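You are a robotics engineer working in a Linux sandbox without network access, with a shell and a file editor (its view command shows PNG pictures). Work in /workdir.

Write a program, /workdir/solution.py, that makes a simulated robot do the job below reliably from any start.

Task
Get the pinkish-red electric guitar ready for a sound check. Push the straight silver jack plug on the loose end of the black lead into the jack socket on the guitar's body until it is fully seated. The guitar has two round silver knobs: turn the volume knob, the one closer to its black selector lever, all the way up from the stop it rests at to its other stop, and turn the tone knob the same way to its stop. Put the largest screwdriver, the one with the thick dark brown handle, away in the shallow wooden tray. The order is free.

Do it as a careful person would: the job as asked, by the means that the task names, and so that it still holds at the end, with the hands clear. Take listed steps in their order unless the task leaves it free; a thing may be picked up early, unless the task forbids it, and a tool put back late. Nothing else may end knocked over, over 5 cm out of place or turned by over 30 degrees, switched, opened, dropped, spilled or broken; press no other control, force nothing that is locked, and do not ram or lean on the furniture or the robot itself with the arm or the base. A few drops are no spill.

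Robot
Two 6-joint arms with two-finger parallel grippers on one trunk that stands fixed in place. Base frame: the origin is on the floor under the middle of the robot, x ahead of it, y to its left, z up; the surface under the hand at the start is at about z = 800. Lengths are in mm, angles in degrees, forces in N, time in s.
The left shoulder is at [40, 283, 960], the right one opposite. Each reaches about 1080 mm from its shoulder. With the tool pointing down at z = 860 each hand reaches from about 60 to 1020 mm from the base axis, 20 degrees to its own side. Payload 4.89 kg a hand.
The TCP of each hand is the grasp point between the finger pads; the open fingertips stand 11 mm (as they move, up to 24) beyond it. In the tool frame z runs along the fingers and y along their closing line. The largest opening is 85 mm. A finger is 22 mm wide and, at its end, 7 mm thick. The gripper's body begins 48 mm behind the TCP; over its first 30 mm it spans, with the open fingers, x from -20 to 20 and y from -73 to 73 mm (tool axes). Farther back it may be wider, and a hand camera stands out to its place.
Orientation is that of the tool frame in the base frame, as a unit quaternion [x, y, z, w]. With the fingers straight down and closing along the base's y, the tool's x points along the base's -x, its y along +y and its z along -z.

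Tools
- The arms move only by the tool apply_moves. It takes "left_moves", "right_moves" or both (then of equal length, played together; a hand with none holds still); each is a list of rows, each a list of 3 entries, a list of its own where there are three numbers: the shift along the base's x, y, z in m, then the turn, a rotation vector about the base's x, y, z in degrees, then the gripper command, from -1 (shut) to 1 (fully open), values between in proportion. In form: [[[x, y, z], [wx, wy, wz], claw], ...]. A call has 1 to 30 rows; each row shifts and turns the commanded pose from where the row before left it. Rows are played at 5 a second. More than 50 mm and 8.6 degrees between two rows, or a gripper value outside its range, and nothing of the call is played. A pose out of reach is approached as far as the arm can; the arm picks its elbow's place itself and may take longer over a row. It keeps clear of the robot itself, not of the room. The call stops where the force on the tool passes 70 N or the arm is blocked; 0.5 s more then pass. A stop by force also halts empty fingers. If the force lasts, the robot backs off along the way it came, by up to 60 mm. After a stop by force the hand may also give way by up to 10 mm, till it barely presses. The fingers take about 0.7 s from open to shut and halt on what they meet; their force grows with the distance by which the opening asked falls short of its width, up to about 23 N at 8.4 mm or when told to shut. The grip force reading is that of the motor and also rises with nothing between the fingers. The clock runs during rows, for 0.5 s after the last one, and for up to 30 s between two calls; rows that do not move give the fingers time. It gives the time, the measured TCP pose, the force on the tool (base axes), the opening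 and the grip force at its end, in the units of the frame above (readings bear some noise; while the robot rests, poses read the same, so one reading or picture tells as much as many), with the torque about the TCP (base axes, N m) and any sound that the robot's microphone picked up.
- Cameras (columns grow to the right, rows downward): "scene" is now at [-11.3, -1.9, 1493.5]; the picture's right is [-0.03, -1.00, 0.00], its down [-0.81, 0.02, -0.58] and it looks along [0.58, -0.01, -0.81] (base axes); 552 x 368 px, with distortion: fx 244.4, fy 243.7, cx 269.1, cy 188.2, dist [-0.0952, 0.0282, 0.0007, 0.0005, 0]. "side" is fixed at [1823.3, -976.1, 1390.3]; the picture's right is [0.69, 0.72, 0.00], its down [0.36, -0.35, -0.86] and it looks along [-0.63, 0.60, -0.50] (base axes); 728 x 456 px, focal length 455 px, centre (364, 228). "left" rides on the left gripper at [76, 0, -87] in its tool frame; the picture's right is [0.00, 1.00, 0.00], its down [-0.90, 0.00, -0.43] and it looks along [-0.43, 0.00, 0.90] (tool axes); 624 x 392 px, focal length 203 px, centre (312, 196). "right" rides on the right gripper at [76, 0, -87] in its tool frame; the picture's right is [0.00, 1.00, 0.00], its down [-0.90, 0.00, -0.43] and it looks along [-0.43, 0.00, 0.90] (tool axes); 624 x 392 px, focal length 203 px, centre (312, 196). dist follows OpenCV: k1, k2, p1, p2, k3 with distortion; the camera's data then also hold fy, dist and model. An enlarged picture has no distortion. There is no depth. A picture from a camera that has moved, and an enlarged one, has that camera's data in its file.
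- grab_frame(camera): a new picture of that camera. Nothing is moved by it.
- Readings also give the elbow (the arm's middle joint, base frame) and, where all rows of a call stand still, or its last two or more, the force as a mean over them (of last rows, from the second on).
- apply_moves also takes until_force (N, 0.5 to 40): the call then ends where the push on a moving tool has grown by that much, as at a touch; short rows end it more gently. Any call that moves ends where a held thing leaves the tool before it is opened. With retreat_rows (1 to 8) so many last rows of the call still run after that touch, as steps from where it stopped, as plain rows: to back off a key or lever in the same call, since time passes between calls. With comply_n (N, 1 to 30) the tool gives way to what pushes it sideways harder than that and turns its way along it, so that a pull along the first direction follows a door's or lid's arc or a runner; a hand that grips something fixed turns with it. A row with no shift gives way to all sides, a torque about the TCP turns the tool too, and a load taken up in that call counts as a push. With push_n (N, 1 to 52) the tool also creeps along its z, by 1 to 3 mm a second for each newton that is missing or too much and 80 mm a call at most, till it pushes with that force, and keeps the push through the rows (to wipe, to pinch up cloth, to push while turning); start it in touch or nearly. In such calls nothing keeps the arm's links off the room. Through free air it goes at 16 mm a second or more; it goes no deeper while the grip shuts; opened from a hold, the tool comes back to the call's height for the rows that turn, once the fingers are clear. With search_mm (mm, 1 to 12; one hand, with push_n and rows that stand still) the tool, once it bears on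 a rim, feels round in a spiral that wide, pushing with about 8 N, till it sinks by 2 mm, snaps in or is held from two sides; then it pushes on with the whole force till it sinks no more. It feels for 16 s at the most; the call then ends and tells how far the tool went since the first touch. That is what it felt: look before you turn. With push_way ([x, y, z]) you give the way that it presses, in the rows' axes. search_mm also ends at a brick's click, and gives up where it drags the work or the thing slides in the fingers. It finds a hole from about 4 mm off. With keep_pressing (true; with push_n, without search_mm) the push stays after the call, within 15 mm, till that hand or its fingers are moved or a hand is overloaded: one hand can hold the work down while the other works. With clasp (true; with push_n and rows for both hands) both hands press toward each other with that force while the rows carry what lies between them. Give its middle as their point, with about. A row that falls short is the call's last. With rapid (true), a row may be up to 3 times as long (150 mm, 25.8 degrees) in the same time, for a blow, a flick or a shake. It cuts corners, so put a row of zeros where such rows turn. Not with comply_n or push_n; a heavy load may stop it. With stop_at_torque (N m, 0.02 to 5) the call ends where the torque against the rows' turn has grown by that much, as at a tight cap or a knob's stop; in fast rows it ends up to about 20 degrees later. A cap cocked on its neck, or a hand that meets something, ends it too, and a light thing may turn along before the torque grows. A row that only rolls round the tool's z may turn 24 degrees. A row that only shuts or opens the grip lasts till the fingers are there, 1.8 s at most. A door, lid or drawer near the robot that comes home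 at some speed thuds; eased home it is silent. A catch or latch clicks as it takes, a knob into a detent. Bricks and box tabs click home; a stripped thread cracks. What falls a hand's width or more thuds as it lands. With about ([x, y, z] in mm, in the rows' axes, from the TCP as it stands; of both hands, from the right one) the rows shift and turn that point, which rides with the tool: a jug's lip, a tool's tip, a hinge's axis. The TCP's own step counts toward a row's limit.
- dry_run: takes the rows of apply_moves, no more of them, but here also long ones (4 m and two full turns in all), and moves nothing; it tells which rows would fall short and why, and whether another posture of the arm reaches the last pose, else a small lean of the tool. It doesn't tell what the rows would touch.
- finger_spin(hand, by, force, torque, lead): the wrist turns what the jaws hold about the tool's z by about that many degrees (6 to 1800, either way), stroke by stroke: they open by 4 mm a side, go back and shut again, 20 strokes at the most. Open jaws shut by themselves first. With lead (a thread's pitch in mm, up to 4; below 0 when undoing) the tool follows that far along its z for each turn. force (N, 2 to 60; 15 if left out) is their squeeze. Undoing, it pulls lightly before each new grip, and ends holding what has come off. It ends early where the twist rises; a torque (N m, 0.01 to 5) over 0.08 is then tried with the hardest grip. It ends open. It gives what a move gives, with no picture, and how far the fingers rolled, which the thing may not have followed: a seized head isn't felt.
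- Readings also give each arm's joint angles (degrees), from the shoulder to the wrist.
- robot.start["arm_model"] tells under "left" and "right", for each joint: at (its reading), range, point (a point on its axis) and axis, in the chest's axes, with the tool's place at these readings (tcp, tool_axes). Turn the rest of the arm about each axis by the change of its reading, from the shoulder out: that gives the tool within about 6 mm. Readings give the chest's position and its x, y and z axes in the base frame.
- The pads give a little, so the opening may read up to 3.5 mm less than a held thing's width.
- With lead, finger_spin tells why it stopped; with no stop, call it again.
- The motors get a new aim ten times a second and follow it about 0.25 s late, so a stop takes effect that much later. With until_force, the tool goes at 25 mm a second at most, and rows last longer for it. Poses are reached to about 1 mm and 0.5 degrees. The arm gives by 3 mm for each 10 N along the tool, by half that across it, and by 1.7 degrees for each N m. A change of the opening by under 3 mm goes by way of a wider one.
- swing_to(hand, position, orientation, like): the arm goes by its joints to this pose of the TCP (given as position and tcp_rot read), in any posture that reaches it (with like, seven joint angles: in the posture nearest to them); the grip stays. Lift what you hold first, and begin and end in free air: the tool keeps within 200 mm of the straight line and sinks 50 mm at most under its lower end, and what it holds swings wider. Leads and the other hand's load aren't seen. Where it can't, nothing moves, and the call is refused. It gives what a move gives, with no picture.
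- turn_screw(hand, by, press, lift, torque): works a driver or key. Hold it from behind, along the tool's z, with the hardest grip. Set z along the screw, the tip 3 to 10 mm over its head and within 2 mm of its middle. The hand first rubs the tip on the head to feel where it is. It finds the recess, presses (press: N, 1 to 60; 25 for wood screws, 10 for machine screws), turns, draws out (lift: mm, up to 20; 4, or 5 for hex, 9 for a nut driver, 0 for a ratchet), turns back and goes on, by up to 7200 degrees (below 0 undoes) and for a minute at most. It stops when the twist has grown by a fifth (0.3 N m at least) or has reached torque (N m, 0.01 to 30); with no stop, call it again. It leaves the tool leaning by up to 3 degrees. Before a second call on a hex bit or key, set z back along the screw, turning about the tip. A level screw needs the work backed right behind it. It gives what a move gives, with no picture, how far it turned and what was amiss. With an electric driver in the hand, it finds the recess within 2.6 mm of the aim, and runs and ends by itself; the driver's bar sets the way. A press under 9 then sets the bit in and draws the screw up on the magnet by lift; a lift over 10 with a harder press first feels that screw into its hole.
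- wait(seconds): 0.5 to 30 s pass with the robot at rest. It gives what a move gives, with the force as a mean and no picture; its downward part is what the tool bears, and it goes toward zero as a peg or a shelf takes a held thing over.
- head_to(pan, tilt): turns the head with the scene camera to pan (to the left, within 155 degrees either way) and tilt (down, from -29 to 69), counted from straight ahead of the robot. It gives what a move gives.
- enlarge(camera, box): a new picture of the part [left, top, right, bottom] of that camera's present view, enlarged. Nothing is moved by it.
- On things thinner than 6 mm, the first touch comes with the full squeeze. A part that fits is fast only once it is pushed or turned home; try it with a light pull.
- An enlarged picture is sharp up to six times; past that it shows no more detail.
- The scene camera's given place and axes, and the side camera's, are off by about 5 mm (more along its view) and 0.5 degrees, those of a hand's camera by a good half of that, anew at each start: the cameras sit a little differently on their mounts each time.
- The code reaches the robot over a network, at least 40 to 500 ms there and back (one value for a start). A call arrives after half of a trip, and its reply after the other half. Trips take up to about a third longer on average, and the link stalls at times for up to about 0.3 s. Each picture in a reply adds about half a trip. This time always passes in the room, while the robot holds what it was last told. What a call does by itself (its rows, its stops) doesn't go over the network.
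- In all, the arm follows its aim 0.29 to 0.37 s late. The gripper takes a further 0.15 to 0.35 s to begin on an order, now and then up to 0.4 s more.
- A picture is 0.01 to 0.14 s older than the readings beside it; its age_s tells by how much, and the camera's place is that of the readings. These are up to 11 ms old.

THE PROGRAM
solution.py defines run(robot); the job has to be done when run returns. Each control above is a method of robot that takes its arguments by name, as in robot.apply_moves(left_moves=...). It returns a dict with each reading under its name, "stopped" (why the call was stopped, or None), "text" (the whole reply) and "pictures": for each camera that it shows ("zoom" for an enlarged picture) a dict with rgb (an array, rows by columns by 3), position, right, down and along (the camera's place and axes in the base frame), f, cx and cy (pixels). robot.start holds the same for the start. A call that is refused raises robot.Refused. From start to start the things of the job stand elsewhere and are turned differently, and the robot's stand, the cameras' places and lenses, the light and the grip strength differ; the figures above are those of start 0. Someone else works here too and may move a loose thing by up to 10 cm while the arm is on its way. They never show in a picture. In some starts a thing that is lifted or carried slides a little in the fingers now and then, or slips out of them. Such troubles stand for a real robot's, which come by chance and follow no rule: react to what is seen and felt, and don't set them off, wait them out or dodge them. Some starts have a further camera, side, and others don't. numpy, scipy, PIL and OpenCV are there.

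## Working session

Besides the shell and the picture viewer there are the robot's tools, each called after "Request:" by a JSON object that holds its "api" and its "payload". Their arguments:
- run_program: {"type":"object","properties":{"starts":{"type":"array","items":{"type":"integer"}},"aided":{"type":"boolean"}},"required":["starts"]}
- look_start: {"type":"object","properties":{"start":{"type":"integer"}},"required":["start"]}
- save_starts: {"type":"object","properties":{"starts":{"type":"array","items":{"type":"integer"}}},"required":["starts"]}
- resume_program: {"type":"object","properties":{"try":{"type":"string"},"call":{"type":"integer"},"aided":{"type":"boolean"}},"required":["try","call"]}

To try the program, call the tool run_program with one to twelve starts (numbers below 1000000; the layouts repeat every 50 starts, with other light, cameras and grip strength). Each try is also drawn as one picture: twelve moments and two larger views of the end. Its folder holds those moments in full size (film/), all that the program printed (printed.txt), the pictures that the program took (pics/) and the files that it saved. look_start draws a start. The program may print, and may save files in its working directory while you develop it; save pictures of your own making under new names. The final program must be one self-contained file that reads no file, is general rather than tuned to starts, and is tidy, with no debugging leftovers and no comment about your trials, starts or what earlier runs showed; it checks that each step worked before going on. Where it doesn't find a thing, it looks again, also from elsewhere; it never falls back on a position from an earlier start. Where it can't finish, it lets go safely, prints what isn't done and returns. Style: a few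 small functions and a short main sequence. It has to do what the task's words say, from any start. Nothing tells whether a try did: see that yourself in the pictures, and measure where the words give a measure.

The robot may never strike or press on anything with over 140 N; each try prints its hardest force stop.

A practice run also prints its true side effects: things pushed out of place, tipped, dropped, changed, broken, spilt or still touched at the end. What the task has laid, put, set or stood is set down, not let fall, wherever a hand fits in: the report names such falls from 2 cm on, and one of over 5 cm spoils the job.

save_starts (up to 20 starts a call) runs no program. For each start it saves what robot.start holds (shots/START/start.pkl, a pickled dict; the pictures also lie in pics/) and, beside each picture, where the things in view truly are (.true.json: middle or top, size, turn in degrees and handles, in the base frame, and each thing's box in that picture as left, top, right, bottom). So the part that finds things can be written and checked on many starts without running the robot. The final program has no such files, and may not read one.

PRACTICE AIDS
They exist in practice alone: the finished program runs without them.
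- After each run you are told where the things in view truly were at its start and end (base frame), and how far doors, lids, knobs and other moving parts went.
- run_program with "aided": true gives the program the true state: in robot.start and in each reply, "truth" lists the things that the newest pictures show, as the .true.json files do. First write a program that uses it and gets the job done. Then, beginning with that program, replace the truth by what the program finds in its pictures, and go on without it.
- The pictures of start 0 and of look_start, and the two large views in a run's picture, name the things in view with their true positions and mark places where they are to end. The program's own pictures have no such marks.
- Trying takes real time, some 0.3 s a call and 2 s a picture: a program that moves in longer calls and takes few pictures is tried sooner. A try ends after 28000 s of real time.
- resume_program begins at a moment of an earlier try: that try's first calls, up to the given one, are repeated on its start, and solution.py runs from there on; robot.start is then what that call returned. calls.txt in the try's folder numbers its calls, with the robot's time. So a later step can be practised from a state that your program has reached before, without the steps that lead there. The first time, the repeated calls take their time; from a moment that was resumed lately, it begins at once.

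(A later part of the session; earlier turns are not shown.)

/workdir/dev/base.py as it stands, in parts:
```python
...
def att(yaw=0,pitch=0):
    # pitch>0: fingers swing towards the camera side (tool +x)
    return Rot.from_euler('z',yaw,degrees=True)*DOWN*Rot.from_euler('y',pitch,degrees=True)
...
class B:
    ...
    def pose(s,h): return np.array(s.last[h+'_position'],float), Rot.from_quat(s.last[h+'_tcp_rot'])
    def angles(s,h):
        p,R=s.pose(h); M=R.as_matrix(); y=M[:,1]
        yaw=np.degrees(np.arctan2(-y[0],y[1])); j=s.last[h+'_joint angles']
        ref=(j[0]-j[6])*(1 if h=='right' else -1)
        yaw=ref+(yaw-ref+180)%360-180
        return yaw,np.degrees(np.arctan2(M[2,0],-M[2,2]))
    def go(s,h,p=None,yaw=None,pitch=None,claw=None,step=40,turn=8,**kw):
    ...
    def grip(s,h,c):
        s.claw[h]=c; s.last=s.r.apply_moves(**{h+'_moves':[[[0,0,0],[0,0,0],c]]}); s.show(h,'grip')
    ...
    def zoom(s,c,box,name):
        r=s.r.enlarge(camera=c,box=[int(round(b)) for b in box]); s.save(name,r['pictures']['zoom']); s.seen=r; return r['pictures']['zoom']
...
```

Request:
{"api": "resume_program", "payload": {"try": "runs/007_start0", "call": 35, "aided": true}}

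```text
start 0: the program ran to its end; ended at 79 s after 28 calls; force stops 0; side effects: none; picture: runs/008_start0/film.png
truly, at the start (base frame, mm): straight jack plug middle [652.0, -350.0, 806.0], turned -90.0 degrees; electric guitar middle [1166.0, -148.0, 829.0], turned -30.0 degrees; guitar volume knob middle [798.0, -49.0, 853.0], turned to 0.0 degrees (shut 0.0, open 300.0); guitar tone knob middle [770.0, -33.0, 853.0], turned to 150.0 degrees (shut 0.0, open 300.0); large screwdriver middle [920.0, -268.0, 817.0], turned 24.0 degrees; parts tray top [485.0, 155.0, 804.0], turned 3.0 degrees; hex key middle [535.0, 120.0, 806.0], turned 7.0 degrees; parts tray middle [485.0, 155.0, 820.0], turned 3.0 degrees; narrow slotted bit middle [762.0, -448.0, 807.0], turned -107.0 degrees; bit case clasp middle [824.0, -348.0, 815.0], turned to -0.0 degrees (shut 90.0, open 0.0); small cross-head bit middle [776.0, -453.0, 807.0], turned -107.0 degrees; bit case lid middle [811.0, -391.0, 805.0], turned to 0.0 degrees (shut 180.0, open 0.0); wide slotted bit middle [790.0, -457.0, 807.0], turned -107.0 degrees; bit case middle [790.0, -459.0, 809.0], turned -107.0 degrees; large cross-head bit middle [805.0, -462.0, 807.0], turned -107.0 degrees; hex bit middle [819.0, -466.0, 807.0], turned -107.0 degrees
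truly, at the end (base frame, mm): straight jack plug middle [745.0, -21.0, 856.0], turned -85.0 degrees; electric guitar middle [1166.0, -148.0, 829.0], turned -30.0 degrees; guitar volume knob middle [798.0, -49.0, 853.0], turned to 0.0 degrees (shut 0.0, open 300.0); guitar tone knob middle [770.0, -33.0, 853.0], turned to 150.0 degrees (shut 0.0, open 300.0); large screwdriver middle [920.0, -268.0, 817.0], turned 24.0 degrees; parts tray top [485.0, 155.0, 804.0], turned 3.0 degrees; pickup selector switch middle [828.0, -63.0, 858.0], turned to -28.0 degrees (shut -28.0, open 28.0); hex key middle [535.0, 120.0, 806.0], turned 7.0 degrees; neck pickup middle [997.0, -53.0, 848.0], slid to -0.0 (shut -3.0, open 2.0); parts tray middle [485.0, 155.0, 820.0], turned 3.0 degrees; bit case clasp middle [824.0, -348.0, 815.0], turned to -0.0 degrees (shut 90.0, open 0.0); diagonal pliers middle [892.0, -328.0, 805.0], turned -131.0 degrees; bit case lid middle [811.0, -391.0, 805.0], turned to 0.0 degrees (shut 180.0, open 0.0); diagonal pliers handle middle [910.0, -357.0, 805.0], turned to 0.0 degrees (shut 0.0, open -24.0); guitar tuner middle [1039.0, -284.0, 808.0], turned -60.0 degrees
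truly, parts that move: guitar volume knob turns from 0 (shut) to 300 (open) degrees: 0 at the start, 0 to 0 on the way, 0 at the end; guitar tone knob turns from 0 (shut) to 300 (open) degrees: 150 at the start, 150 to 150 on the way, 150 at the end; bit case clasp turns from 90 (shut) to 0 (open) degrees: -0 at the start, -0 to -0 on the way, -0 at the end; bit case lid turns from 180 (shut) to 0 (open) degrees: 0 at the start, 0 to 0 on the way, 0 at the end; pickup selector switch turns from -28 (shut) to 28 (open) degrees: -28 at the start, -28 to -28 on the way, -28 at the end; neck pickup slides from -3 (shut) to 2 (open) mm: -0 at the start, -0 to -0 on the way, -0 at the end; diagonal pliers handle turns from 0 (shut) to -24 (open) degrees: 0 at the start, 0 to 0 on the way, 0 at the end
'tilt': 1, 'foot_top_z': [822.0, 907.0]} None []
6 [735.9, -19.7, 915.1] [-0.41, -1.03, 11.42] 9.9 {'centre': [745.0, -20.0, 863.0], 'yaw': -86.0, 'tilt': 1, 'foot_top_z': [821.0, 905.0]} None []
7 [736.0, -19.9, 912.8] [-0.31, -0.85, 11.99] 9.9 {'centre': [745.0, -20.0, 860.0], 'yaw': -86.0, 'tilt': 1, 'foot_top_z': [818.0, 903.0]} None []
8 [736.0, -19.6, 911.1] [-0.34, -1.01, 11.64] 9.9 {'centre': [745.0, -20.0, 859.0], 'yaw': -86.0, 'tilt': 1, 'foot_top_z': [817.0, 901.0]} None ['heard: snap']
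9 [735.9, -19.7, 909.5] [-0.34, -0.58, 11.67] 9.9 {'centre': [745.0, -20.0, 857.0], 'yaw': -86.0, 'tilt': 1, 'foot_top_z': [815.0, 899.0]} None []
10 [736.0, -19.1, 908.3] [-0.33, -2.09, 13.59] 10.2 {'centre': [745.0, -20.0, 856.0], 'yaw': -86.0, 'tilt': 2, 'foot_top_z': [814.0, 898.0]} None []
11 [736.0, -19.2, 908.1] [-0.95, -1.66, 16.91] 10.2 {'centre': [745.0, -20.0, 856.0], 'yaw': -86.0, 'tilt': 2, 'foot_top_z': [814.0, 898.0]} None []
12 [735.9, -19.1, 906.6] [-1.16, -1.46, 17.94] 10.2 {'centre': [745.0, -20.0, 856.0], 'yaw': -86.0, 'tilt': 2, 'foot_top_z': [814.0, 898.0]} None []
13 [735.5, -19.3, 905.0] [-1.49, -1.64, 17.88] 10.2 {'centre': [745.0, -20.0, 856.0], 'yaw': -86.0, 'tilt': 2, 'foot_top_z': [814.0, 898.0]} None []
14 [735.9, -19.3, 904.5] [-2.9, -2.05, 20.4] 10.2 {'centre': [745.0, -20.0, 856.0], 'yaw': -86.0, 'tilt': 2, 'foot_top_z': [814.0, 898.0]} None []
15 [736.0, -19.5, 904.1] [-1.28, -2.0, 24.46] 10.2 {'centre': [745.0, -20.0, 856.0], 'yaw': -86.0, 'tilt': 2, 'foot_top_z': [814.0, 898.0]} None []
16 [736.3, -19.5, 904.0] [-3.32, -2.63, 26.8] 10.2 {'centre': [746.0, -20.0, 856.0], 'yaw': -85.0, 'tilt': 3, 'foot_top_z': [813.0, 898.0]} None []
17 [736.1, -19.5, 903.9] [-1.38, -2.33, 30.28] 10.2 {'centre': [746.0, -20.0, 856.0], 'yaw': -86.0, 'tilt': 2, 'foot_top_z': [813.0, 898.0]} None []
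18 [736.3, -19.6, 903.8] [-3.52, -2.73, 34.15] 10.2 {'centre': [746.0, -20.0, 856.0], 'yaw': -85.0, 'tilt': 3, 'foot_top_z': [813.0, 898.0]} None []
{'centre': [746.0, -20.0, 856.0], 'yaw': -85.0, 'tilt': 3, 'foot_top_z': [813.0, 898.0]}
grip t 77.6 [736.0, -20.0, 904.0] [ -0.4 -46.5] None F [0.2, -0.3, 0.3] M [-0.03, 0.02, 0.02] w 25.0 0.1 j [26.6, 40.9, 0.0, 94.4, 178.6, 109.0, 19.5] []
go [714.2 -20.  924.6] -0 -47 t 78.6 [715.1, -19.1, 905.6] [  0.2 -44.6] None F [-0.7, -0.4, 0.3] M [-0.01, 0.02, -0.01] w 25.0 0.0 j [27.3, 38.6, 0.0, 96.9, 176.7, 108.8, 20.0] []
{'centre': [745.0, -21.0, 856.0], 'yaw': -85.0, 'tilt': 1, 'foot_top_z': [814.0, 898.0]}
```

```bash
cd /workdir; cat dev/base.py > solution.py; cat >> solution.py <<'E'
LOG=open('log.txt','w')
import builtins
def print(*a): builtins.print(*a,file=LOG,flush=True)
NAMES={'straight jack plug':'plug','large screwdriver':'sd','parts tray':'tray','electric guitar':'gtr'}
STATE={}
def upd(r):
    for t in r.get('truth',[]):
        if 'centre' in t: STATE[t['name']]=t
def brief():
    return ' '.join(f"{v}:{[int(c) for c in STATE[k]['centre']]}/{STATE[k]['yaw']:.0f}/{STATE[k]['tilt']}" for k,v in NAMES.items() if k in STATE)
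class B2(B):
    def show(s,h,tag=''):
        r=s.last; upd(r)
        print(h[0],tag[:3],'t',r['clock'],r[h+'_position'],np.round(s.angles(h)).tolist(),'Fz',r[h+'_contact_force'][2],'w',r[h+'_gripper_width'],r[h+'_finger_force'],'|',brief(),[l[:110] for l in r['text'].split('\n') if not l.startswith(('left','right','clock','chest','head'))])
    def look(s,c):
        r=s.r.grab_frame(camera=c); upd(r)
def unit(a): return np.array([np.cos(np.radians(a)),np.sin(np.radians(a)),0])
def near(a,ref,per): return ref+(a-ref+per/2)%per-per/2
BASE={'left':np.array([60,420.]),'right':np.array([60,-420.])}
PARK={'left':[450,600,1100],'right':[450,-600,1100]}
def sdpose():
    t=STATE['large screwdriver']; return np.array(t['centre'])-42*unit(t['yaw']),t['yaw']
def carry(b,h,goal,gyaw):
    g,a=sdpose(); yaw=near(a,0,180)
    b.go(h,[g[0],g[1],960],yaw,0,claw=48/42.5-1); b.look(h)
    g,a=sdpose(); yaw=near(a,0,180)
    b.go(h,[g[0],g[1],875],yaw,0); b.look(h)
    g,a=sdpose(); yaw=near(a,0,180)
    b.go(h,[g[0],g[1],875],yaw,0)
    b.go(h,[g[0],g[1],g[2]+11],yaw,0,until_force=5,step=8)
    b.grip(h,-1)
    if b.last[h+'_gripper_width']<20: b.go(h,[g[0],g[1],960]); return False
    if b.go(h,[g[0],g[1],900],step=15)['stopped']: return False
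    goal_,gy=goal(); gy=near(gy,30 if h=='right' else -30,180)
    heading=a+gy-yaw
    p=goal_-42*unit(heading)
    for k in (0.33,0.5,1):
        q,_=b.pose(h); y0,_=b.angles(h)
        if b.go(h,q+k*(np.array([p[0],p[1],900])-q),y0+k*(gy-y0),step=25)['stopped']: return False
    b.look(h); b.zoom(h,[212,130,412,300],f'held{int(b.last["clock"])}')
    goal_,_=goal(); p=goal_-42*unit(heading)
    b.go(h,[p[0],p[1],900])
    b.go(h,[p[0],p[1],815],until_force=4,step=6)
    b.grip(h,48/42.5-1)
    b.go(h,[p[0],p[1],960],step=20); b.look(h)
    return True
def run(robot):
    b=B2(robot); upd(robot.start); print(brief())
    b.go('left',PARK['left'],0,0); b.look('left'); b.look('scene')
    def tray():
        t=STATE['parts tray']; return np.array(t['centre']),t['yaw']+90
    for i in range(5):
        g,_=sdpose(); c,_=tray()
        hs=[h for h in('right','left') if np.hypot(*(g[:2]-BASE[h]))<900]
        both=[h for h in hs if np.hypot(*(c[:2]-BASE[h]))<850]
        h=(both or hs or ['right'])[0]; o='left' if h=='right' else 'right'
        b.go(o,PARK[o],0,0)
        ok=carry(b,h,tray if both else lambda:(np.array([520,-80,800.]),60),0)
        if not ok:
            q,_=b.pose(h); b.go(h,[q[0],q[1],1000],claw=1); b.look(h); b.look('scene')
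        if ok and both: break
    b.go('left',PARK['left'],0,0)
    h='right'
    c=np.array([-11+4.6,0,24-4.6])
    for i in range(3):
        def plug():
            t=STATE['straight jack plug']; a=t['yaw']+90
            return np.array(t['centre'])+8*unit(a),a
        G,a=plug(); b.go(h,[G[0],G[1],1000],a,0,claw=-0.2); b.look(h)
        for dz in (80,20):
            G,a=plug(); p=G-att(a,45).apply(c); b.go(h,p+[0,0,dz],a,45); b.look(h)
        G,a=plug(); p=G-att(a,45).apply(c); b.go(h,p+[0,0,20],a,45)
        b.go(h,p+[0,0,-8],until_force=3,step=4)
        q,_=b.pose(h); b.go(h,[p[0],p[1],q[2]+1.2]); b.grip(h,-1)
        b.zoom(h,[312-80,150,312+80,290],f'p{i}a')
        S=np.array(STATE['guitar tone knob']['centre'])+[-24.8,12.9,-5.4]
        p2=S+[0,0,50+10]-att(0,-45).apply(c)
        if b.go(h,p+[0,0,60],step=15)['stopped'] or b.go(h,p+[0,0,200],0,0,step=20,turn=5)['stopped'] or b.go(h,p2+[0,0,100],0,-45,step=20,turn=5)['stopped'] or b.go(h,p2,0,-45,step=20,turn=5)['stopped']:
            b.look('scene'); continue
        b.zoom(h,[312-80,150,312+80,290],f'p{i}b')
        b.go(h,p2-[0,0,6],0,-45)
        b.last=robot.apply_moves(right_moves=[[[0,0,0],[0,0,0],-1]]*5,push_n=10,search_mm=5,push_way=[0,0,-1]); b.show(h,'srch'); print(b.last['text'][:400])
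        b.grip(h,-0.5)
        b.go(h,[S[0]-9.2,S[1],S[2]+76],0,-45,step=10); b.grip(h,-1)
        b.go(h,[S[0]-9.2,S[1],S[2]+45],0,-45,step=3,until_force=26)
        b.grip(h,-0.4)
        q,R=b.pose(h); b.go(h,q+R.apply([0,0,-60]))
        break
E
```

```text
(no output)
```

Request:
{"api": "run_program", "payload": {"starts": [1,2,3,4,5,6,7,8], "aided": true}}

```text
start 1: the program ran to its end; ended at 105 s after 66 calls; force stops 0; side effects: none; picture: runs/009_start1/film.png
truly, at the start (base frame, mm): straight jack plug middle [602.0, -300.0, 806.0], turned -90.0 degrees; electric guitar middle [1116.0, -98.0, 829.0], turned -30.0 degrees; guitar volume knob middle [748.0, 1.0, 853.0], turned to 0.0 degrees (shut 0.0, open 300.0); guitar tone knob middle [720.0, 17.0, 853.0], turned to 150.0 degrees (shut 0.0, open 300.0); large screwdriver middle [870.0, -218.0, 817.0], turned 24.0 degrees; parts tray top [464.0, 471.0, 804.0], turned -5.0 degrees; hex key middle [508.0, 429.0, 806.0], turned -2.0 degrees; parts tray middle [464.0, 471.0, 820.0], turned -5.0 degrees; narrow slotted bit middle [712.0, -398.0, 807.0], turned -107.0 degrees; bit case clasp middle [774.0, -298.0, 815.0], turned to -0.0 degrees (shut 90.0, open 0.0)
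truly, at the end (base frame, mm): straight jack plug middle [695.0, 29.0, 856.0], turned -88.0 degrees; electric guitar middle [1116.0, -98.0, 829.0], turned -30.0 degrees; guitar volume knob middle [748.0, 1.0, 853.0], turned to 0.0 degrees (shut 0.0, open 300.0); guitar tone knob middle [720.0, 17.0, 853.0], turned to 150.0 degrees (shut 0.0, open 300.0); large screwdriver middle [463.0, 469.0, 821.0], turned -95.0 degrees; parts tray top [464.0, 471.0, 804.0], turned -5.0 degrees; pickup selector switch middle [778.0, -13.0, 858.0], turned to -28.0 degrees (shut -28.0, open 28.0); pickup spring middle [492.0, 592.0, 806.0], turned 67.0 degrees; pickup spring middle [525.0, 579.0, 806.0], turned 39.0 degrees; treble side pickup screw middle [929.0, -35.0, 845.0], turned to 0.0 degrees (shut -1800.0, open 1800.0); parts tray middle [464.0, 471.0, 820.0], turned -5.0 degrees; neck pickup middle [947.0, -3.0, 848.0], slid to -0.0 (shut -3.0, open 2.0); hex key middle [508.0, 429.0, 806.0], turned -2.0 degrees; bit case clasp middle [774.0, -298.0, 815.0], turned to -0.0 degrees (shut 90.0, open 0.0); diagonal pliers middle [843.0, -278.0, 805.0], turned -131.0 degrees; sanding block middle [680.0, 760.0, 815.0], turned -10.0 degrees
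truly, parts that move: guitar volume knob turns from 0 (shut) to 300 (open) degrees: 0 at the start, 0 to 0 on the way, 0 at the end; guitar tone knob turns from 0 (shut) to 300 (open) degrees: 150 at the start, 150 to 150 on the way, 150 at the end; bit case clasp turns from 90 (shut) to 0 (open) degrees: -0 at the start, -0 to -0 on the way, -0 at the end; diagonal pliers handle turns from 0 (shut) to -24 (open) degrees: 0 at the start, 0 to 0 on the way, 0 at the end; bit case lid turns from 180 (shut) to 0 (open) degrees: 0 at the start, 0 to 0 on the way, 0 at the end; pickup selector switch turns from -28 (shut) to 28 (open) degrees: -28 at the start, -28 to -28 on the way, -28 at the end; neck pickup slides from -3 (shut) to 2 (open) mm: -0 at the start, -0 to -0 on the way, -0 at the end; treble side pickup screw turns from -1800 (shut) to 1800 (open) degrees: -0 at the start, -0 to -0 on the way, 0 at the end

start 2: the program ran to its end; ended at 124 s after 66 calls; force stops 0; side effects: none; picture: runs/009_start2/film.png
truly, at the start (base frame, mm): straight jack plug middle [652.0, -350.0, 806.0], turned -90.0 degrees; electric guitar middle [1166.0, -148.0, 829.0], turned -30.0 degrees; guitar volume knob middle [798.0, -49.0, 853.0], turned to 0.0 degrees (shut 0.0, open 300.0); guitar tone knob middle [770.0, -33.0, 853.0], turned to 150.0 degrees (shut 0.0, open 300.0); large screwdriver middle [920.0, -268.0, 817.0], turned 24.0 degrees; parts tray top [547.0, 368.0, 804.0], turned -86.0 degrees; hex key middle [513.0, 317.0, 806.0], turned -83.0 degrees; narrow slotted bit middle [762.0, -448.0, 807.0], turned -107.0 degrees; small cross-head bit middle [776.0, -453.0, 807.0], turned -107.0 degrees; wide slotted bit middle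 [790.0, -457.0, 807.0], turned -107.0 degrees; bit case middle [790.0, -459.0, 809.0], turned -107.0 degrees; bit case lid middle [811.0, -391.0, 805.0], turned to 0.0 degrees (shut 180.0, open 0.0); bit case clasp middle [824.0, -348.0, 815.0], turned to -0.0 degrees (shut 90.0, open 0.0); parts tray middle [547.0, 368.0, 820.0], turned -86.0 degrees; large cross-head bit middle [805.0, -462.0, 807.0], turned -107.0 degrees; hex bit middle [819.0, -466.0, 807.0], turned -107.0 degrees
truly, at the end (base frame, mm): straight jack plug middle [745.0, -21.0, 856.0], turned -73.0 degrees; electric guitar middle [1166.0, -148.0, 829.0], turned -30.0 degrees; guitar volume knob middle [798.0, -49.0, 853.0], turned to 0.0 degrees (shut 0.0, open 300.0); guitar tone knob middle [770.0, -33.0, 853.0], turned to 150.0 degrees (shut 0.0, open 300.0); large screwdriver middle [547.0, 367.0, 821.0], turned 4.0 degrees; parts tray top [547.0, 368.0, 804.0], turned -86.0 degrees; pickup selector switch middle [828.0, -63.0, 858.0], turned to -28.0 degrees (shut -28.0, open 28.0); neck pickup middle [997.0, -53.0, 848.0], slid to -0.0 (shut -3.0, open 2.0); bit case clasp middle [824.0, -348.0, 815.0], turned to -0.0 degrees (shut 90.0, open 0.0); parts tray middle [547.0, 368.0, 820.0], turned -86.0 degrees; diagonal pliers middle [893.0, -328.0, 805.0], turned -131.0 degrees; hex key middle [513.0, 317.0, 806.0], turned -83.0 degrees; bit case lid middle [811.0, -391.0, 805.0], turned to 0.0 degrees (shut 180.0, open 0.0); sanding block middle [730.0, 710.0, 815.0], turned -10.0 degrees; diagonal pliers handle middle [910.0, -357.0, 805.0], turned to 0.0 degrees (shut 0.0, open -24.0); ash test board middle [790.0, 570.0, 821.0], turned 0.0 degrees
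truly, parts that move: guitar volume knob turns from 0 (shut) to 300 (open) degrees: 0 at the start, 0 to 0 on the way, 0 at the end; guitar tone knob turns from 0 (shut) to 300 (open) degrees: 150 at the start, 150 to 150 on the way, 150 at the end; bit case lid turns from 180 (shut) to 0 (open) degrees: 0 at the start, 0 to 0 on the way, 0 at the end; bit case clasp turns from 90 (shut) to 0 (open) degrees: -0 at the start, -0 to -0 on the way, -0 at the end; diagonal pliers handle turns from 0 (shut) to -24 (open) degrees: 0 at the start, 0 to 0 on the way, 0 at the end; pickup selector switch turns from -28 (shut) to 28 (open) degrees: -28 at the start, -28 to -28 on the way, -28 at the end; neck pickup slides from -3 (shut) to 2 (open) mm: -0 at the start, -0 to -0 on the way, -0 at the end

start 3: the program crashed; ended at 3 s after 3 calls; force stops 0; side effects: none; picture: runs/009_start3/film.png
truly, at the start (base frame, mm): straight jack plug middle [602.0, -300.0, 806.0], turned -90.0 degrees; electric guitar middle [1116.0, -98.0, 829.0], turned -30.0 degrees; guitar volume knob middle [748.0, 1.0, 853.0], turned to 0.0 degrees (shut 0.0, open 300.0); guitar tone knob middle [720.0, 17.0, 853.0], turned to 150.0 degrees (shut 0.0, open 300.0); large screwdriver middle [870.0, -218.0, 817.0], turned 24.0 degrees; parts tray top [455.0, 378.0, 804.0], turned 88.0 degrees; bit case clasp middle [774.0, -298.0, 815.0], turned to -0.0 degrees (shut 90.0, open 0.0); narrow slotted bit middle [712.0, -398.0, 807.0], turned -107.0 degrees; bit case lid middle [761.0, -341.0, 805.0], turned to 0.0 degrees (shut 180.0, open 0.0); small cross-head bit middle [726.0, -403.0, 807.0], turned -107.0 degrees; pickup selector switch middle [778.0, -13.0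, 858.0], turned to -28.0 degrees (shut -28.0, open 28.0); wide slotted bit middle [741.0, -407.0, 807.0], turned -107.0 degrees; bit case middle [740.0, -409.0, 809.0], turned -107.0 degrees; large cross-head bit middle [755.0, -412.0, 807.0], turned -107.0 degrees; diagonal pliers middle [843.0, -278.0, 805.0], turned -131.0 degrees; hex bit middle [769.0, -416.0, 807.0], turned -107.0 degrees
truly, at the end (base frame, mm): straight jack plug middle [602.0, -300.0, 806.0], turned -90.0 degrees; electric guitar middle [1116.0, -98.0, 829.0], turned -30.0 degrees; guitar volume knob middle [748.0, 1.0, 853.0], turned to 0.0 degrees (shut 0.0, open 300.0); guitar tone knob middle [720.0, 17.0, 853.0], turned to 150.0 degrees (shut 0.0, open 300.0); large screwdriver middle [870.0, -218.0, 817.0], turned 24.0 degrees; parts tray top [455.0, 378.0, 804.0], turned 88.0 degrees; bit case clasp middle [774.0, -298.0, 815.0], turned to -0.0 degrees (shut 90.0, open 0.0); narrow slotted bit middle [712.0, -398.0, 807.0], turned -107.0 degrees; bit case lid middle [761.0, -341.0, 805.0], turned to 0.0 degrees (shut 180.0, open 0.0); small cross-head bit middle [726.0, -403.0, 807.0], turned -107.0 degrees; hex key middle [494.0, 425.0, 806.0], turned 92.0 degrees; wide slotted bit middle [741.0, -407.0, 807.0], turned -107.0 degrees; bit case middle [740.0, -409.0, 809.0], turned -107.0 degrees; large cross-head bit middle [755.0, -412.0, 807.0], turned -107.0 degrees; diagonal pliers middle [843.0, -278.0, 805.0], turned -131.0 degrees; hex bit middle [769.0, -416.0, 807.0], turned -107.0 degrees
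truly, parts that move: guitar volume knob turns from 0 (shut) to 300 (open) degrees: 0 at the start, 0 to 0 on the way, 0 at the end; guitar tone knob turns from 0 (shut) to 300 (open) degrees: 150 at the start, 150 to 150 on the way, 150 at the end; bit case clasp turns from 90 (shut) to 0 (open) degrees: -0 at the start, -0 to -0 on the way, -0 at the end; bit case lid turns from 180 (shut) to 0 (open) degrees: 0 at the start, 0 to 0 on the way, 0 at the end; pickup selector switch turns from -28 (shut) to 28 (open) degrees: -28 at the start, -28 to -28 on the way, -28 at the end
Traceback (most recent call last):
  File "solution.py", line 98, in run
    g,_=sdpose(); c,_=tray()
                      ~~~~^^
  File "solution.py", line 96, in tray
    t=STATE['parts tray']; return np.array(t['centre']),t['yaw']+90
      ~~~~~^^^^^^^^^^^^^^
KeyError: 'parts tray'

start 4: the program ran to its end; ended at 111 s after 66 calls; force stops 0; side effects: none; picture: runs/009_start4/film.png
truly, at the start (base frame, mm): straight jack plug middle [602.0, -350.0, 806.0], turned -90.0 degrees; electric guitar middle [1116.0, -148.0, 829.0], turned -30.0 degrees; guitar volume knob middle [748.0, -49.0, 853.0], turned to 0.0 degrees (shut 0.0, open 300.0); guitar tone knob middle [720.0, -33.0, 853.0], turned to 150.0 degrees (shut 0.0, open 300.0); large screwdriver middle [870.0, -268.0, 817.0], turned 24.0 degrees; parts tray top [515.0, 379.0, 804.0], turned -93.0 degrees; hex key middle [475.0, 333.0, 806.0], turned -90.0 degrees; parts tray middle [515.0, 379.0, 820.0], turned -93.0 degrees; bit case clasp middle [774.0, -348.0, 815.0], turned to -0.0 degrees (shut 90.0, open 0.0); narrow slotted bit middle [712.0, -448.0, 807.0], turned -107.0 degrees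; bit case lid middle [761.0, -391.0, 805.0], turned to 0.0 degrees (shut 180.0, open 0.0); small cross-head bit middle [726.0, -453.0, 807.0], turned -107.0 degrees; wide slotted bit middle [740.0, -457.0, 807.0], turned -107.0 degrees; bit case middle [740.0, -459.0, 809.0], turned -107.0 degrees
truly, at the end (base frame, mm): straight jack plug middle [695.0, -21.0, 856.0], turned -85.0 degrees; electric guitar middle [1116.0, -148.0, 829.0], turned -30.0 degrees; guitar volume knob middle [748.0, -49.0, 853.0], turned to 0.0 degrees (shut 0.0, open 300.0); guitar tone knob middle [720.0, -33.0, 853.0], turned to 150.0 degrees (shut 0.0, open 300.0); large screwdriver middle [516.0, 379.0, 821.0], turned -4.0 degrees; parts tray top [515.0, 379.0, 804.0], turned -93.0 degrees; pickup selector switch middle [778.0, -63.0, 858.0], turned to -28.0 degrees (shut -28.0, open 28.0); treble side pickup screw middle [929.0, -85.0, 845.0], turned to 0.0 degrees (shut -1800.0, open 1800.0); neck pickup middle [947.0, -53.0, 848.0], slid to -0.0 (shut -3.0, open 2.0); parts tray middle [515.0, 379.0, 820.0], turned -93.0 degrees; bit case clasp middle [774.0, -348.0, 815.0], turned to -0.0 degrees (shut 90.0, open 0.0); sanding block middle [680.0, 710.0, 815.0], turned -10.0 degrees; diagonal pliers middle [843.0, -328.0, 805.0], turned -131.0 degrees; ash test board middle [740.0, 570.0, 821.0], turned 0.0 degrees; hex key middle [475.0, 333.0, 806.0], turned -90.0 degrees; bit case lid middle [761.0, -391.0, 805.0], turned to 0.0 degrees (shut 180.0, open 0.0)
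truly, parts that move: guitar volume knob turns from 0 (shut) to 300 (open) degrees: 0 at the start, 0 to 0 on the way, 0 at the end; guitar tone knob turns from 0 (shut) to 300 (open) degrees: 150 at the start, 150 to 150 on the way, 150 at the end; bit case clasp turns from 90 (shut) to 0 (open) degrees: -0 at the start, -0 to -0 on the way, -0 at the end; bit case lid turns from 180 (shut) to 0 (open) degrees: 0 at the start, 0 to 0 on the way, 0 at the end; diagonal pliers handle turns from 0 (shut) to -24 (open) degrees: 0 at the start, 0 to 0 on the way, 0 at the end; pickup selector switch turns from -28 (shut) to 28 (open) degrees: -28 at the start, -28 to -28 on the way, -28 at the end; neck pickup slides from -3 (shut) to 2 (open) mm: -0 at the start, -0 to -0 on the way, -0 at the end; treble side pickup screw turns from -1800 (shut) to 1800 (open) degrees: -0 at the start, -0 to -0 on the way, 0 at the end

start 5: the program ran to its end; ended at 107 s after 66 calls; force stops 0; side effects: none; picture: runs/009_start5/film.png
truly, at the start (base frame, mm): straight jack plug middle [602.0, -300.0, 806.0], turned -90.0 degrees; electric guitar middle [1116.0, -98.0, 829.0], turned -30.0 degrees; guitar volume knob middle [748.0, 1.0, 853.0], turned to 0.0 degrees (shut 0.0, open 300.0); guitar tone knob middle [720.0, 17.0, 853.0], turned to 150.0 degrees (shut 0.0, open 300.0); large screwdriver middle [870.0, -218.0, 817.0], turned 24.0 degrees; parts tray top [479.0, 380.0, 804.0], turned 6.0 degrees; hex key middle [531.0, 347.0, 806.0], turned 9.0 degrees; narrow slotted bit middle [712.0, -398.0, 807.0], turned -107.0 degrees; pickup selector switch middle [778.0, -13.0, 858.0], turned to -28.0 degrees (shut -28.0, open 28.0); small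 cross-head bit middle [726.0, -403.0, 807.0], turned -107.0 degrees; bit case clasp middle [774.0, -298.0, 815.0], turned to -0.0 degrees (shut 90.0, open 0.0); bit case lid middle [761.0, -341.0, 805.0], turned to 0.0 degrees (shut 180.0, open 0.0); parts tray middle [479.0, 380.0, 820.0], turned 6.0 degrees; wide slotted bit middle [741.0, -407.0, 807.0], turned -107.0 degrees; bit case middle [740.0, -409.0, 809.0], turned -107.0 degrees; large cross-head bit middle [755.0, -412.0, 807.0], turned -107.0 degrees
truly, at the end (base frame, mm): straight jack plug middle [695.0, 30.0, 856.0], turned -87.0 degrees; electric guitar middle [1116.0, -98.0, 829.0], turned -30.0 degrees; guitar volume knob middle [748.0, 1.0, 853.0], turned to 0.0 degrees (shut 0.0, open 300.0); guitar tone knob middle [720.0, 17.0, 853.0], turned to 150.0 degrees (shut 0.0, open 300.0); large screwdriver middle [477.0, 381.0, 821.0], turned -85.0 degrees; parts tray top [479.0, 380.0, 804.0], turned 6.0 degrees; pickup selector switch middle [778.0, -13.0, 858.0], turned to -28.0 degrees (shut -28.0, open 28.0); treble side pickup screw middle [929.0, -35.0, 845.0], turned to 0.0 degrees (shut -1800.0, open 1800.0); pickup spring middle [483.0, 504.0, 806.0], turned 78.0 degrees; pickup spring middle [519.0, 497.0, 806.0], turned 50.0 degrees; neck pickup middle [947.0, -3.0, 848.0], slid to -0.0 (shut -3.0, open 2.0); parts tray middle [479.0, 380.0, 820.0], turned 6.0 degrees; hex key middle [531.0, 347.0, 806.0], turned 9.0 degrees; bit case clasp middle [774.0, -298.0, 815.0], turned to -0.0 degrees (shut 90.0, open 0.0); diagonal pliers middle [843.0, -278.0, 805.0], turned -131.0 degrees; sanding block middle [680.0, 760.0, 815.0], turned -10.0 degrees
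truly, parts that move: guitar volume knob turns from 0 (shut) to 300 (open) degrees: 0 at the start, 0 to 0 on the way, 0 at the end; guitar tone knob turns from 0 (shut) to 300 (open) degrees: 150 at the start, 150 to 150 on the way, 150 at the end; pickup selector switch turns from -28 (shut) to 28 (open) degrees: -28 at the start, -28 to -28 on the way, -28 at the end; bit case clasp turns from 90 (shut) to 0 (open) degrees: -0 at the start, -0 to -0 on the way, -0 at the end; bit case lid turns from 180 (shut) to 0 (open) degrees: 0 at the start, 0 to 0 on the way, 0 at the end; diagonal pliers handle turns from 0 (shut) to -24 (open) degrees: 0 at the start, 0 to 0 on the way, 0 at the end; neck pickup slides from -3 (shut) to 2 (open) mm: -0 at the start, -0 to -0 on the way, -0 at the end; treble side pickup screw turns from -1800 (shut) to 1800 (open) degrees: -0 at the start, -0 to -0 on the way, 0 at the end

start 6: the program ran to its end; ended at 74 s after 47 calls; force stops 0; side effects: none; picture: runs/009_start6/film.png
truly, at the start (base frame, mm): straight jack plug middle [552.0, -300.0, 806.0], turned -90.0 degrees; electric guitar middle [1066.0, -98.0, 829.0], turned -30.0 degrees; guitar volume knob middle [698.0, 1.0, 853.0], turned to 0.0 degrees (shut 0.0, open 300.0); guitar tone knob middle [670.0, 17.0, 853.0], turned to 150.0 degrees (shut 0.0, open 300.0); large screwdriver middle [820.0, -218.0, 817.0], turned 24.0 degrees; parts tray top [391.0, 270.0, 804.0], turned -2.0 degrees; hex key middle [438.0, 230.0, 806.0], turned 1.0 degrees; parts tray middle [391.0, 270.0, 820.0], turned -2.0 degrees; narrow slotted bit middle [662.0, -398.0, 807.0], turned -107.0 degrees; small cross-head bit middle [676.0, -403.0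, 807.0], turned -107.0 degrees; bit case clasp middle [724.0, -298.0, 815.0], turned to -0.0 degrees (shut 90.0, open 0.0); wide slotted bit middle [691.0, -407.0, 807.0], turned -107.0 degrees; bit case middle [690.0, -409.0, 809.0], turned -107.0 degrees; bit case lid middle [711.0, -341.0, 805.0], turned to 0.0 degrees (shut 180.0, open 0.0); large cross-head bit middle [705.0, -411.0, 807.0], turned -107.0 degrees; hex bit middle [719.0, -416.0, 807.0], turned -107.0 degrees
truly, at the end (base frame, mm): straight jack plug middle [645.0, 30.0, 856.0], turned -89.0 degrees; electric guitar middle [1066.0, -98.0, 829.0], turned -30.0 degrees; guitar volume knob middle [698.0, 1.0, 853.0], turned to 0.0 degrees (shut 0.0, open 300.0); guitar tone knob middle [670.0, 17.0, 853.0], turned to 150.0 degrees (shut 0.0, open 300.0); large screwdriver middle [392.0, 271.0, 821.0], turned 87.0 degrees; parts tray top [391.0, 270.0, 804.0], turned -2.0 degrees; pickup selector switch middle [728.0, -13.0, 858.0], turned to -28.0 degrees (shut -28.0, open 28.0); hex key middle [438.0, 230.0, 806.0], turned 1.0 degrees; treble side pickup screw middle [879.0, -35.0, 845.0], turned to 0.0 degrees (shut -1800.0, open 1800.0); neck pickup middle [897.0, -3.0, 848.0], slid to -0.0 (shut -3.0, open 2.0); parts tray middle [391.0, 270.0, 820.0], turned -2.0 degrees; ash test board middle [690.0, 620.0, 821.0], turned 0.0 degrees; sanding block middle [630.0, 760.0, 815.0], turned -10.0 degrees; bit case clasp middle [724.0, -298.0, 815.0], turned to -0.0 degrees (shut 90.0, open 0.0); diagonal pliers middle [793.0, -278.0, 805.0], turned -131.0 degrees; bit case lid middle [711.0, -341.0, 805.0], turned to 0.0 degrees (shut 180.0, open 0.0)
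truly, parts that move: guitar volume knob turns from 0 (shut) to 300 (open) degrees: 0 at the start, 0 to 0 on the way, 0 at the end; guitar tone knob turns from 0 (shut) to 300 (open) degrees: 150 at the start, 150 to 150 on the way, 150 at the end; bit case clasp turns from 90 (shut) to 0 (open) degrees: -0 at the start, -0 to -0 on the way, -0 at the end; bit case lid turns from 180 (shut) to 0 (open) degrees: 0 at the start, 0 to 0 on the way, 0 at the end; diagonal pliers handle turns from 0 (shut) to -24 (open) degrees: 0 at the start, 0 to 0 on the way, 0 at the end; pickup selector switch turns from -28 (shut) to 28 (open) degrees: -28 at the start, -28 to -28 on the way, -28 at the end; neck pickup slides from -3 (shut) to 2 (open) mm: -0 at the start, -0 to -0 on the way, -0 at the end; treble side pickup screw turns from -1800 (shut) to 1800 (open) degrees: -0 at the start, -0 to -0 on the way, 0 at the end

start 7: the program ran to its end; ended at 81 s after 60 calls; force stops 0; side effects: none; picture: runs/009_start7/film.png
truly, at the start (base frame, mm): straight jack plug middle [552.0, -400.0, 806.0], turned -90.0 degrees; electric guitar middle [1066.0, -198.0, 829.0], turned -30.0 degrees; guitar volume knob middle [698.0, -99.0, 853.0], turned to 0.0 degrees (shut 0.0, open 300.0); guitar tone knob middle [670.0, -83.0, 853.0], turned to 150.0 degrees (shut 0.0, open 300.0); large screwdriver middle [820.0, -318.0, 817.0], turned 24.0 degrees; parts tray top [435.0, 107.0, 804.0], turned 180.0 degrees; parts tray middle [435.0, 107.0, 820.0], turned 180.0 degrees; hex key middle [387.0, 145.0, 806.0], turned -177.0 degrees; bit case clasp middle [724.0, -398.0, 815.0], turned to -0.0 degrees (shut 90.0, open 0.0); narrow slotted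 bit middle [662.0, -498.0, 807.0], turned -107.0 degrees; small cross-head bit middle [676.0, -503.0, 807.0], turned -107.0 degrees; bit case lid middle [711.0, -441.0, 805.0], turned to 0.0 degrees (shut 180.0, open 0.0); wide slotted bit middle [690.0, -507.0, 807.0], turned -107.0 degrees; bit case middle [690.0, -509.0, 809.0], turned -107.0 degrees; large cross-head bit middle [705.0, -511.0, 807.0], turned -107.0 degrees; hex bit middle [719.0, -516.0, 807.0], turned -107.0 degrees
truly, at the end (base frame, mm): straight jack plug middle [645.0, -70.0, 856.0], turned -89.0 degrees; electric guitar middle [1066.0, -198.0, 829.0], turned -30.0 degrees; guitar volume knob middle [698.0, -99.0, 853.0], turned to 0.0 degrees (shut 0.0, open 300.0); guitar tone knob middle [670.0, -83.0, 853.0], turned to 150.0 degrees (shut 0.0, open 300.0); large screwdriver middle [435.0, 108.0, 821.0], turned 90.0 degrees; parts tray top [435.0, 107.0, 804.0], turned 180.0 degrees; pickup selector switch middle [727.0, -113.0, 858.0], turned to -28.0 degrees (shut -28.0, open 28.0); parts tray middle [435.0, 107.0, 820.0], turned 180.0 degrees; neck pickup middle [897.0, -103.0, 848.0], slid to -0.0 (shut -3.0, open 2.0); hex key middle [387.0, 145.0, 806.0], turned -177.0 degrees; sanding block middle [630.0, 660.0, 815.0], turned -10.0 degrees; bit case clasp middle [724.0, -398.0, 815.0], turned to -0.0 degrees (shut 90.0, open 0.0); ash test board middle [690.0, 520.0, 821.0], turned 0.0 degrees; diagonal pliers middle [792.0, -378.0, 805.0], turned -131.0 degrees; bit case lid middle [711.0, -441.0, 805.0], turned to 0.0 degrees (shut 180.0, open 0.0); yellow felt pad middle [720.0, 740.0, 823.0], turned -90.0 degrees
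truly, parts that move: guitar volume knob turns from 0 (shut) to 300 (open) degrees: 0 at the start, 0 to 0 on the way, 0 at the end; guitar tone knob turns from 0 (shut) to 300 (open) degrees: 150 at the start, 150 to 150 on the way, 150 at the end; bit case clasp turns from 90 (shut) to 0 (open) degrees: -0 at the start, -0 to -0 on the way, -0 at the end; bit case lid turns from 180 (shut) to 0 (open) degrees: 0 at the start, 0 to 0 on the way, 0 at the end; diagonal pliers handle turns from 0 (shut) to -24 (open) degrees: 0 at the start, 0 to 0 on the way, 0 at the end; pickup selector switch turns from -28 (shut) to 28 (open) degrees: -28 at the start, -28 to -28 on the way, -28 at the end; neck pickup slides from -3 (shut) to 2 (open) mm: -0 at the start, -0 to -0 on the way, -0 at the end; tuner key slides from 0 (shut) to 2 (open) mm: -0 at the start, -0 to -0 on the way, -0 at the end

start 8: the program ran to its end; ended at 114 s after 66 calls; force stops 0; side effects: none; picture: runs/009_start8/film.png
truly, at the start (base frame, mm): straight jack plug middle [602.0, -350.0, 806.0], turned -90.0 degrees; electric guitar middle [1116.0, -148.0, 829.0], turned -30.0 degrees; guitar volume knob middle [748.0, -49.0, 853.0], turned to 0.0 degrees (shut 0.0, open 300.0); guitar tone knob middle [720.0, -33.0, 853.0], turned to 150.0 degrees (shut 0.0, open 300.0); large screwdriver middle [870.0, -268.0, 817.0], turned 24.0 degrees; parts tray top [515.0, 351.0, 804.0], turned -87.0 degrees; hex key middle [480.0, 301.0, 806.0], turned -84.0 degrees; parts tray middle [515.0, 351.0, 820.0], turned -87.0 degrees
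truly, at the end (base frame, mm): straight jack plug middle [695.0, -20.0, 856.0], turned -88.0 degrees; electric guitar middle [1116.0, -148.0, 829.0], turned -30.0 degrees; guitar volume knob middle [748.0, -49.0, 853.0], turned to 0.0 degrees (shut 0.0, open 300.0); guitar tone knob middle [720.0, -33.0, 853.0], turned to 150.0 degrees (shut 0.0, open 300.0); large screwdriver middle [515.0, 351.0, 821.0], turned 3.0 degrees; parts tray top [515.0, 351.0, 804.0], turned -87.0 degrees; pickup selector switch middle [778.0, -63.0, 858.0], turned to -28.0 degrees (shut -28.0, open 28.0); neck pickup middle [947.0, -53.0, 848.0], slid to -0.0 (shut -3.0, open 2.0); hex key middle [480.0, 301.0, 806.0], turned -84.0 degrees; bit case clasp middle [774.0, -348.0, 815.0], turned to -0.0 degrees (shut 90.0, open 0.0); sanding block middle [680.0, 710.0, 815.0], turned -10.0 degrees; diagonal pliers middle [843.0, -328.0, 805.0], turned -131.0 degrees; parts tray middle [515.0, 351.0, 820.0], turned -87.0 degrees; ash test board middle [740.0, 570.0, 821.0], turned 0.0 degrees; bit case lid middle [761.0, -391.0, 805.0], turned to 0.0 degrees (shut 180.0, open 0.0); diagonal pliers handle middle [860.0, -357.0, 805.0], turned to 0.0 degrees (shut 0.0, open -24.0)
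truly, parts that move: guitar volume knob turns from 0 (shut) to 300 (open) degrees: 0 at the start, 0 to 0 on the way, 0 at the end; guitar tone knob turns from 0 (shut) to 300 (open) degrees: 150 at the start, 150 to 150 on the way, 150 at the end; bit case clasp turns from 90 (shut) to 0 (open) degrees: -0 at the start, -0 to -0 on the way, -0 at the end; diagonal pliers handle turns from 0 (shut) to -24 (open) degrees: 0 at the start, 0 to 0 on the way, 0 at the end; bit case lid turns from 180 (shut) to 0 (open) degrees: 0 at the start, 0 to 0 on the way, 0 at the end; pickup selector switch turns from -28 (shut) to 28 (open) degrees: -28 at the start, -28 to -28 on the way, -28 at the end; neck pickup slides from -3 (shut) to 2 (open) mm: -0 at the start, -0 to -0 on the way, -0 at the end
```

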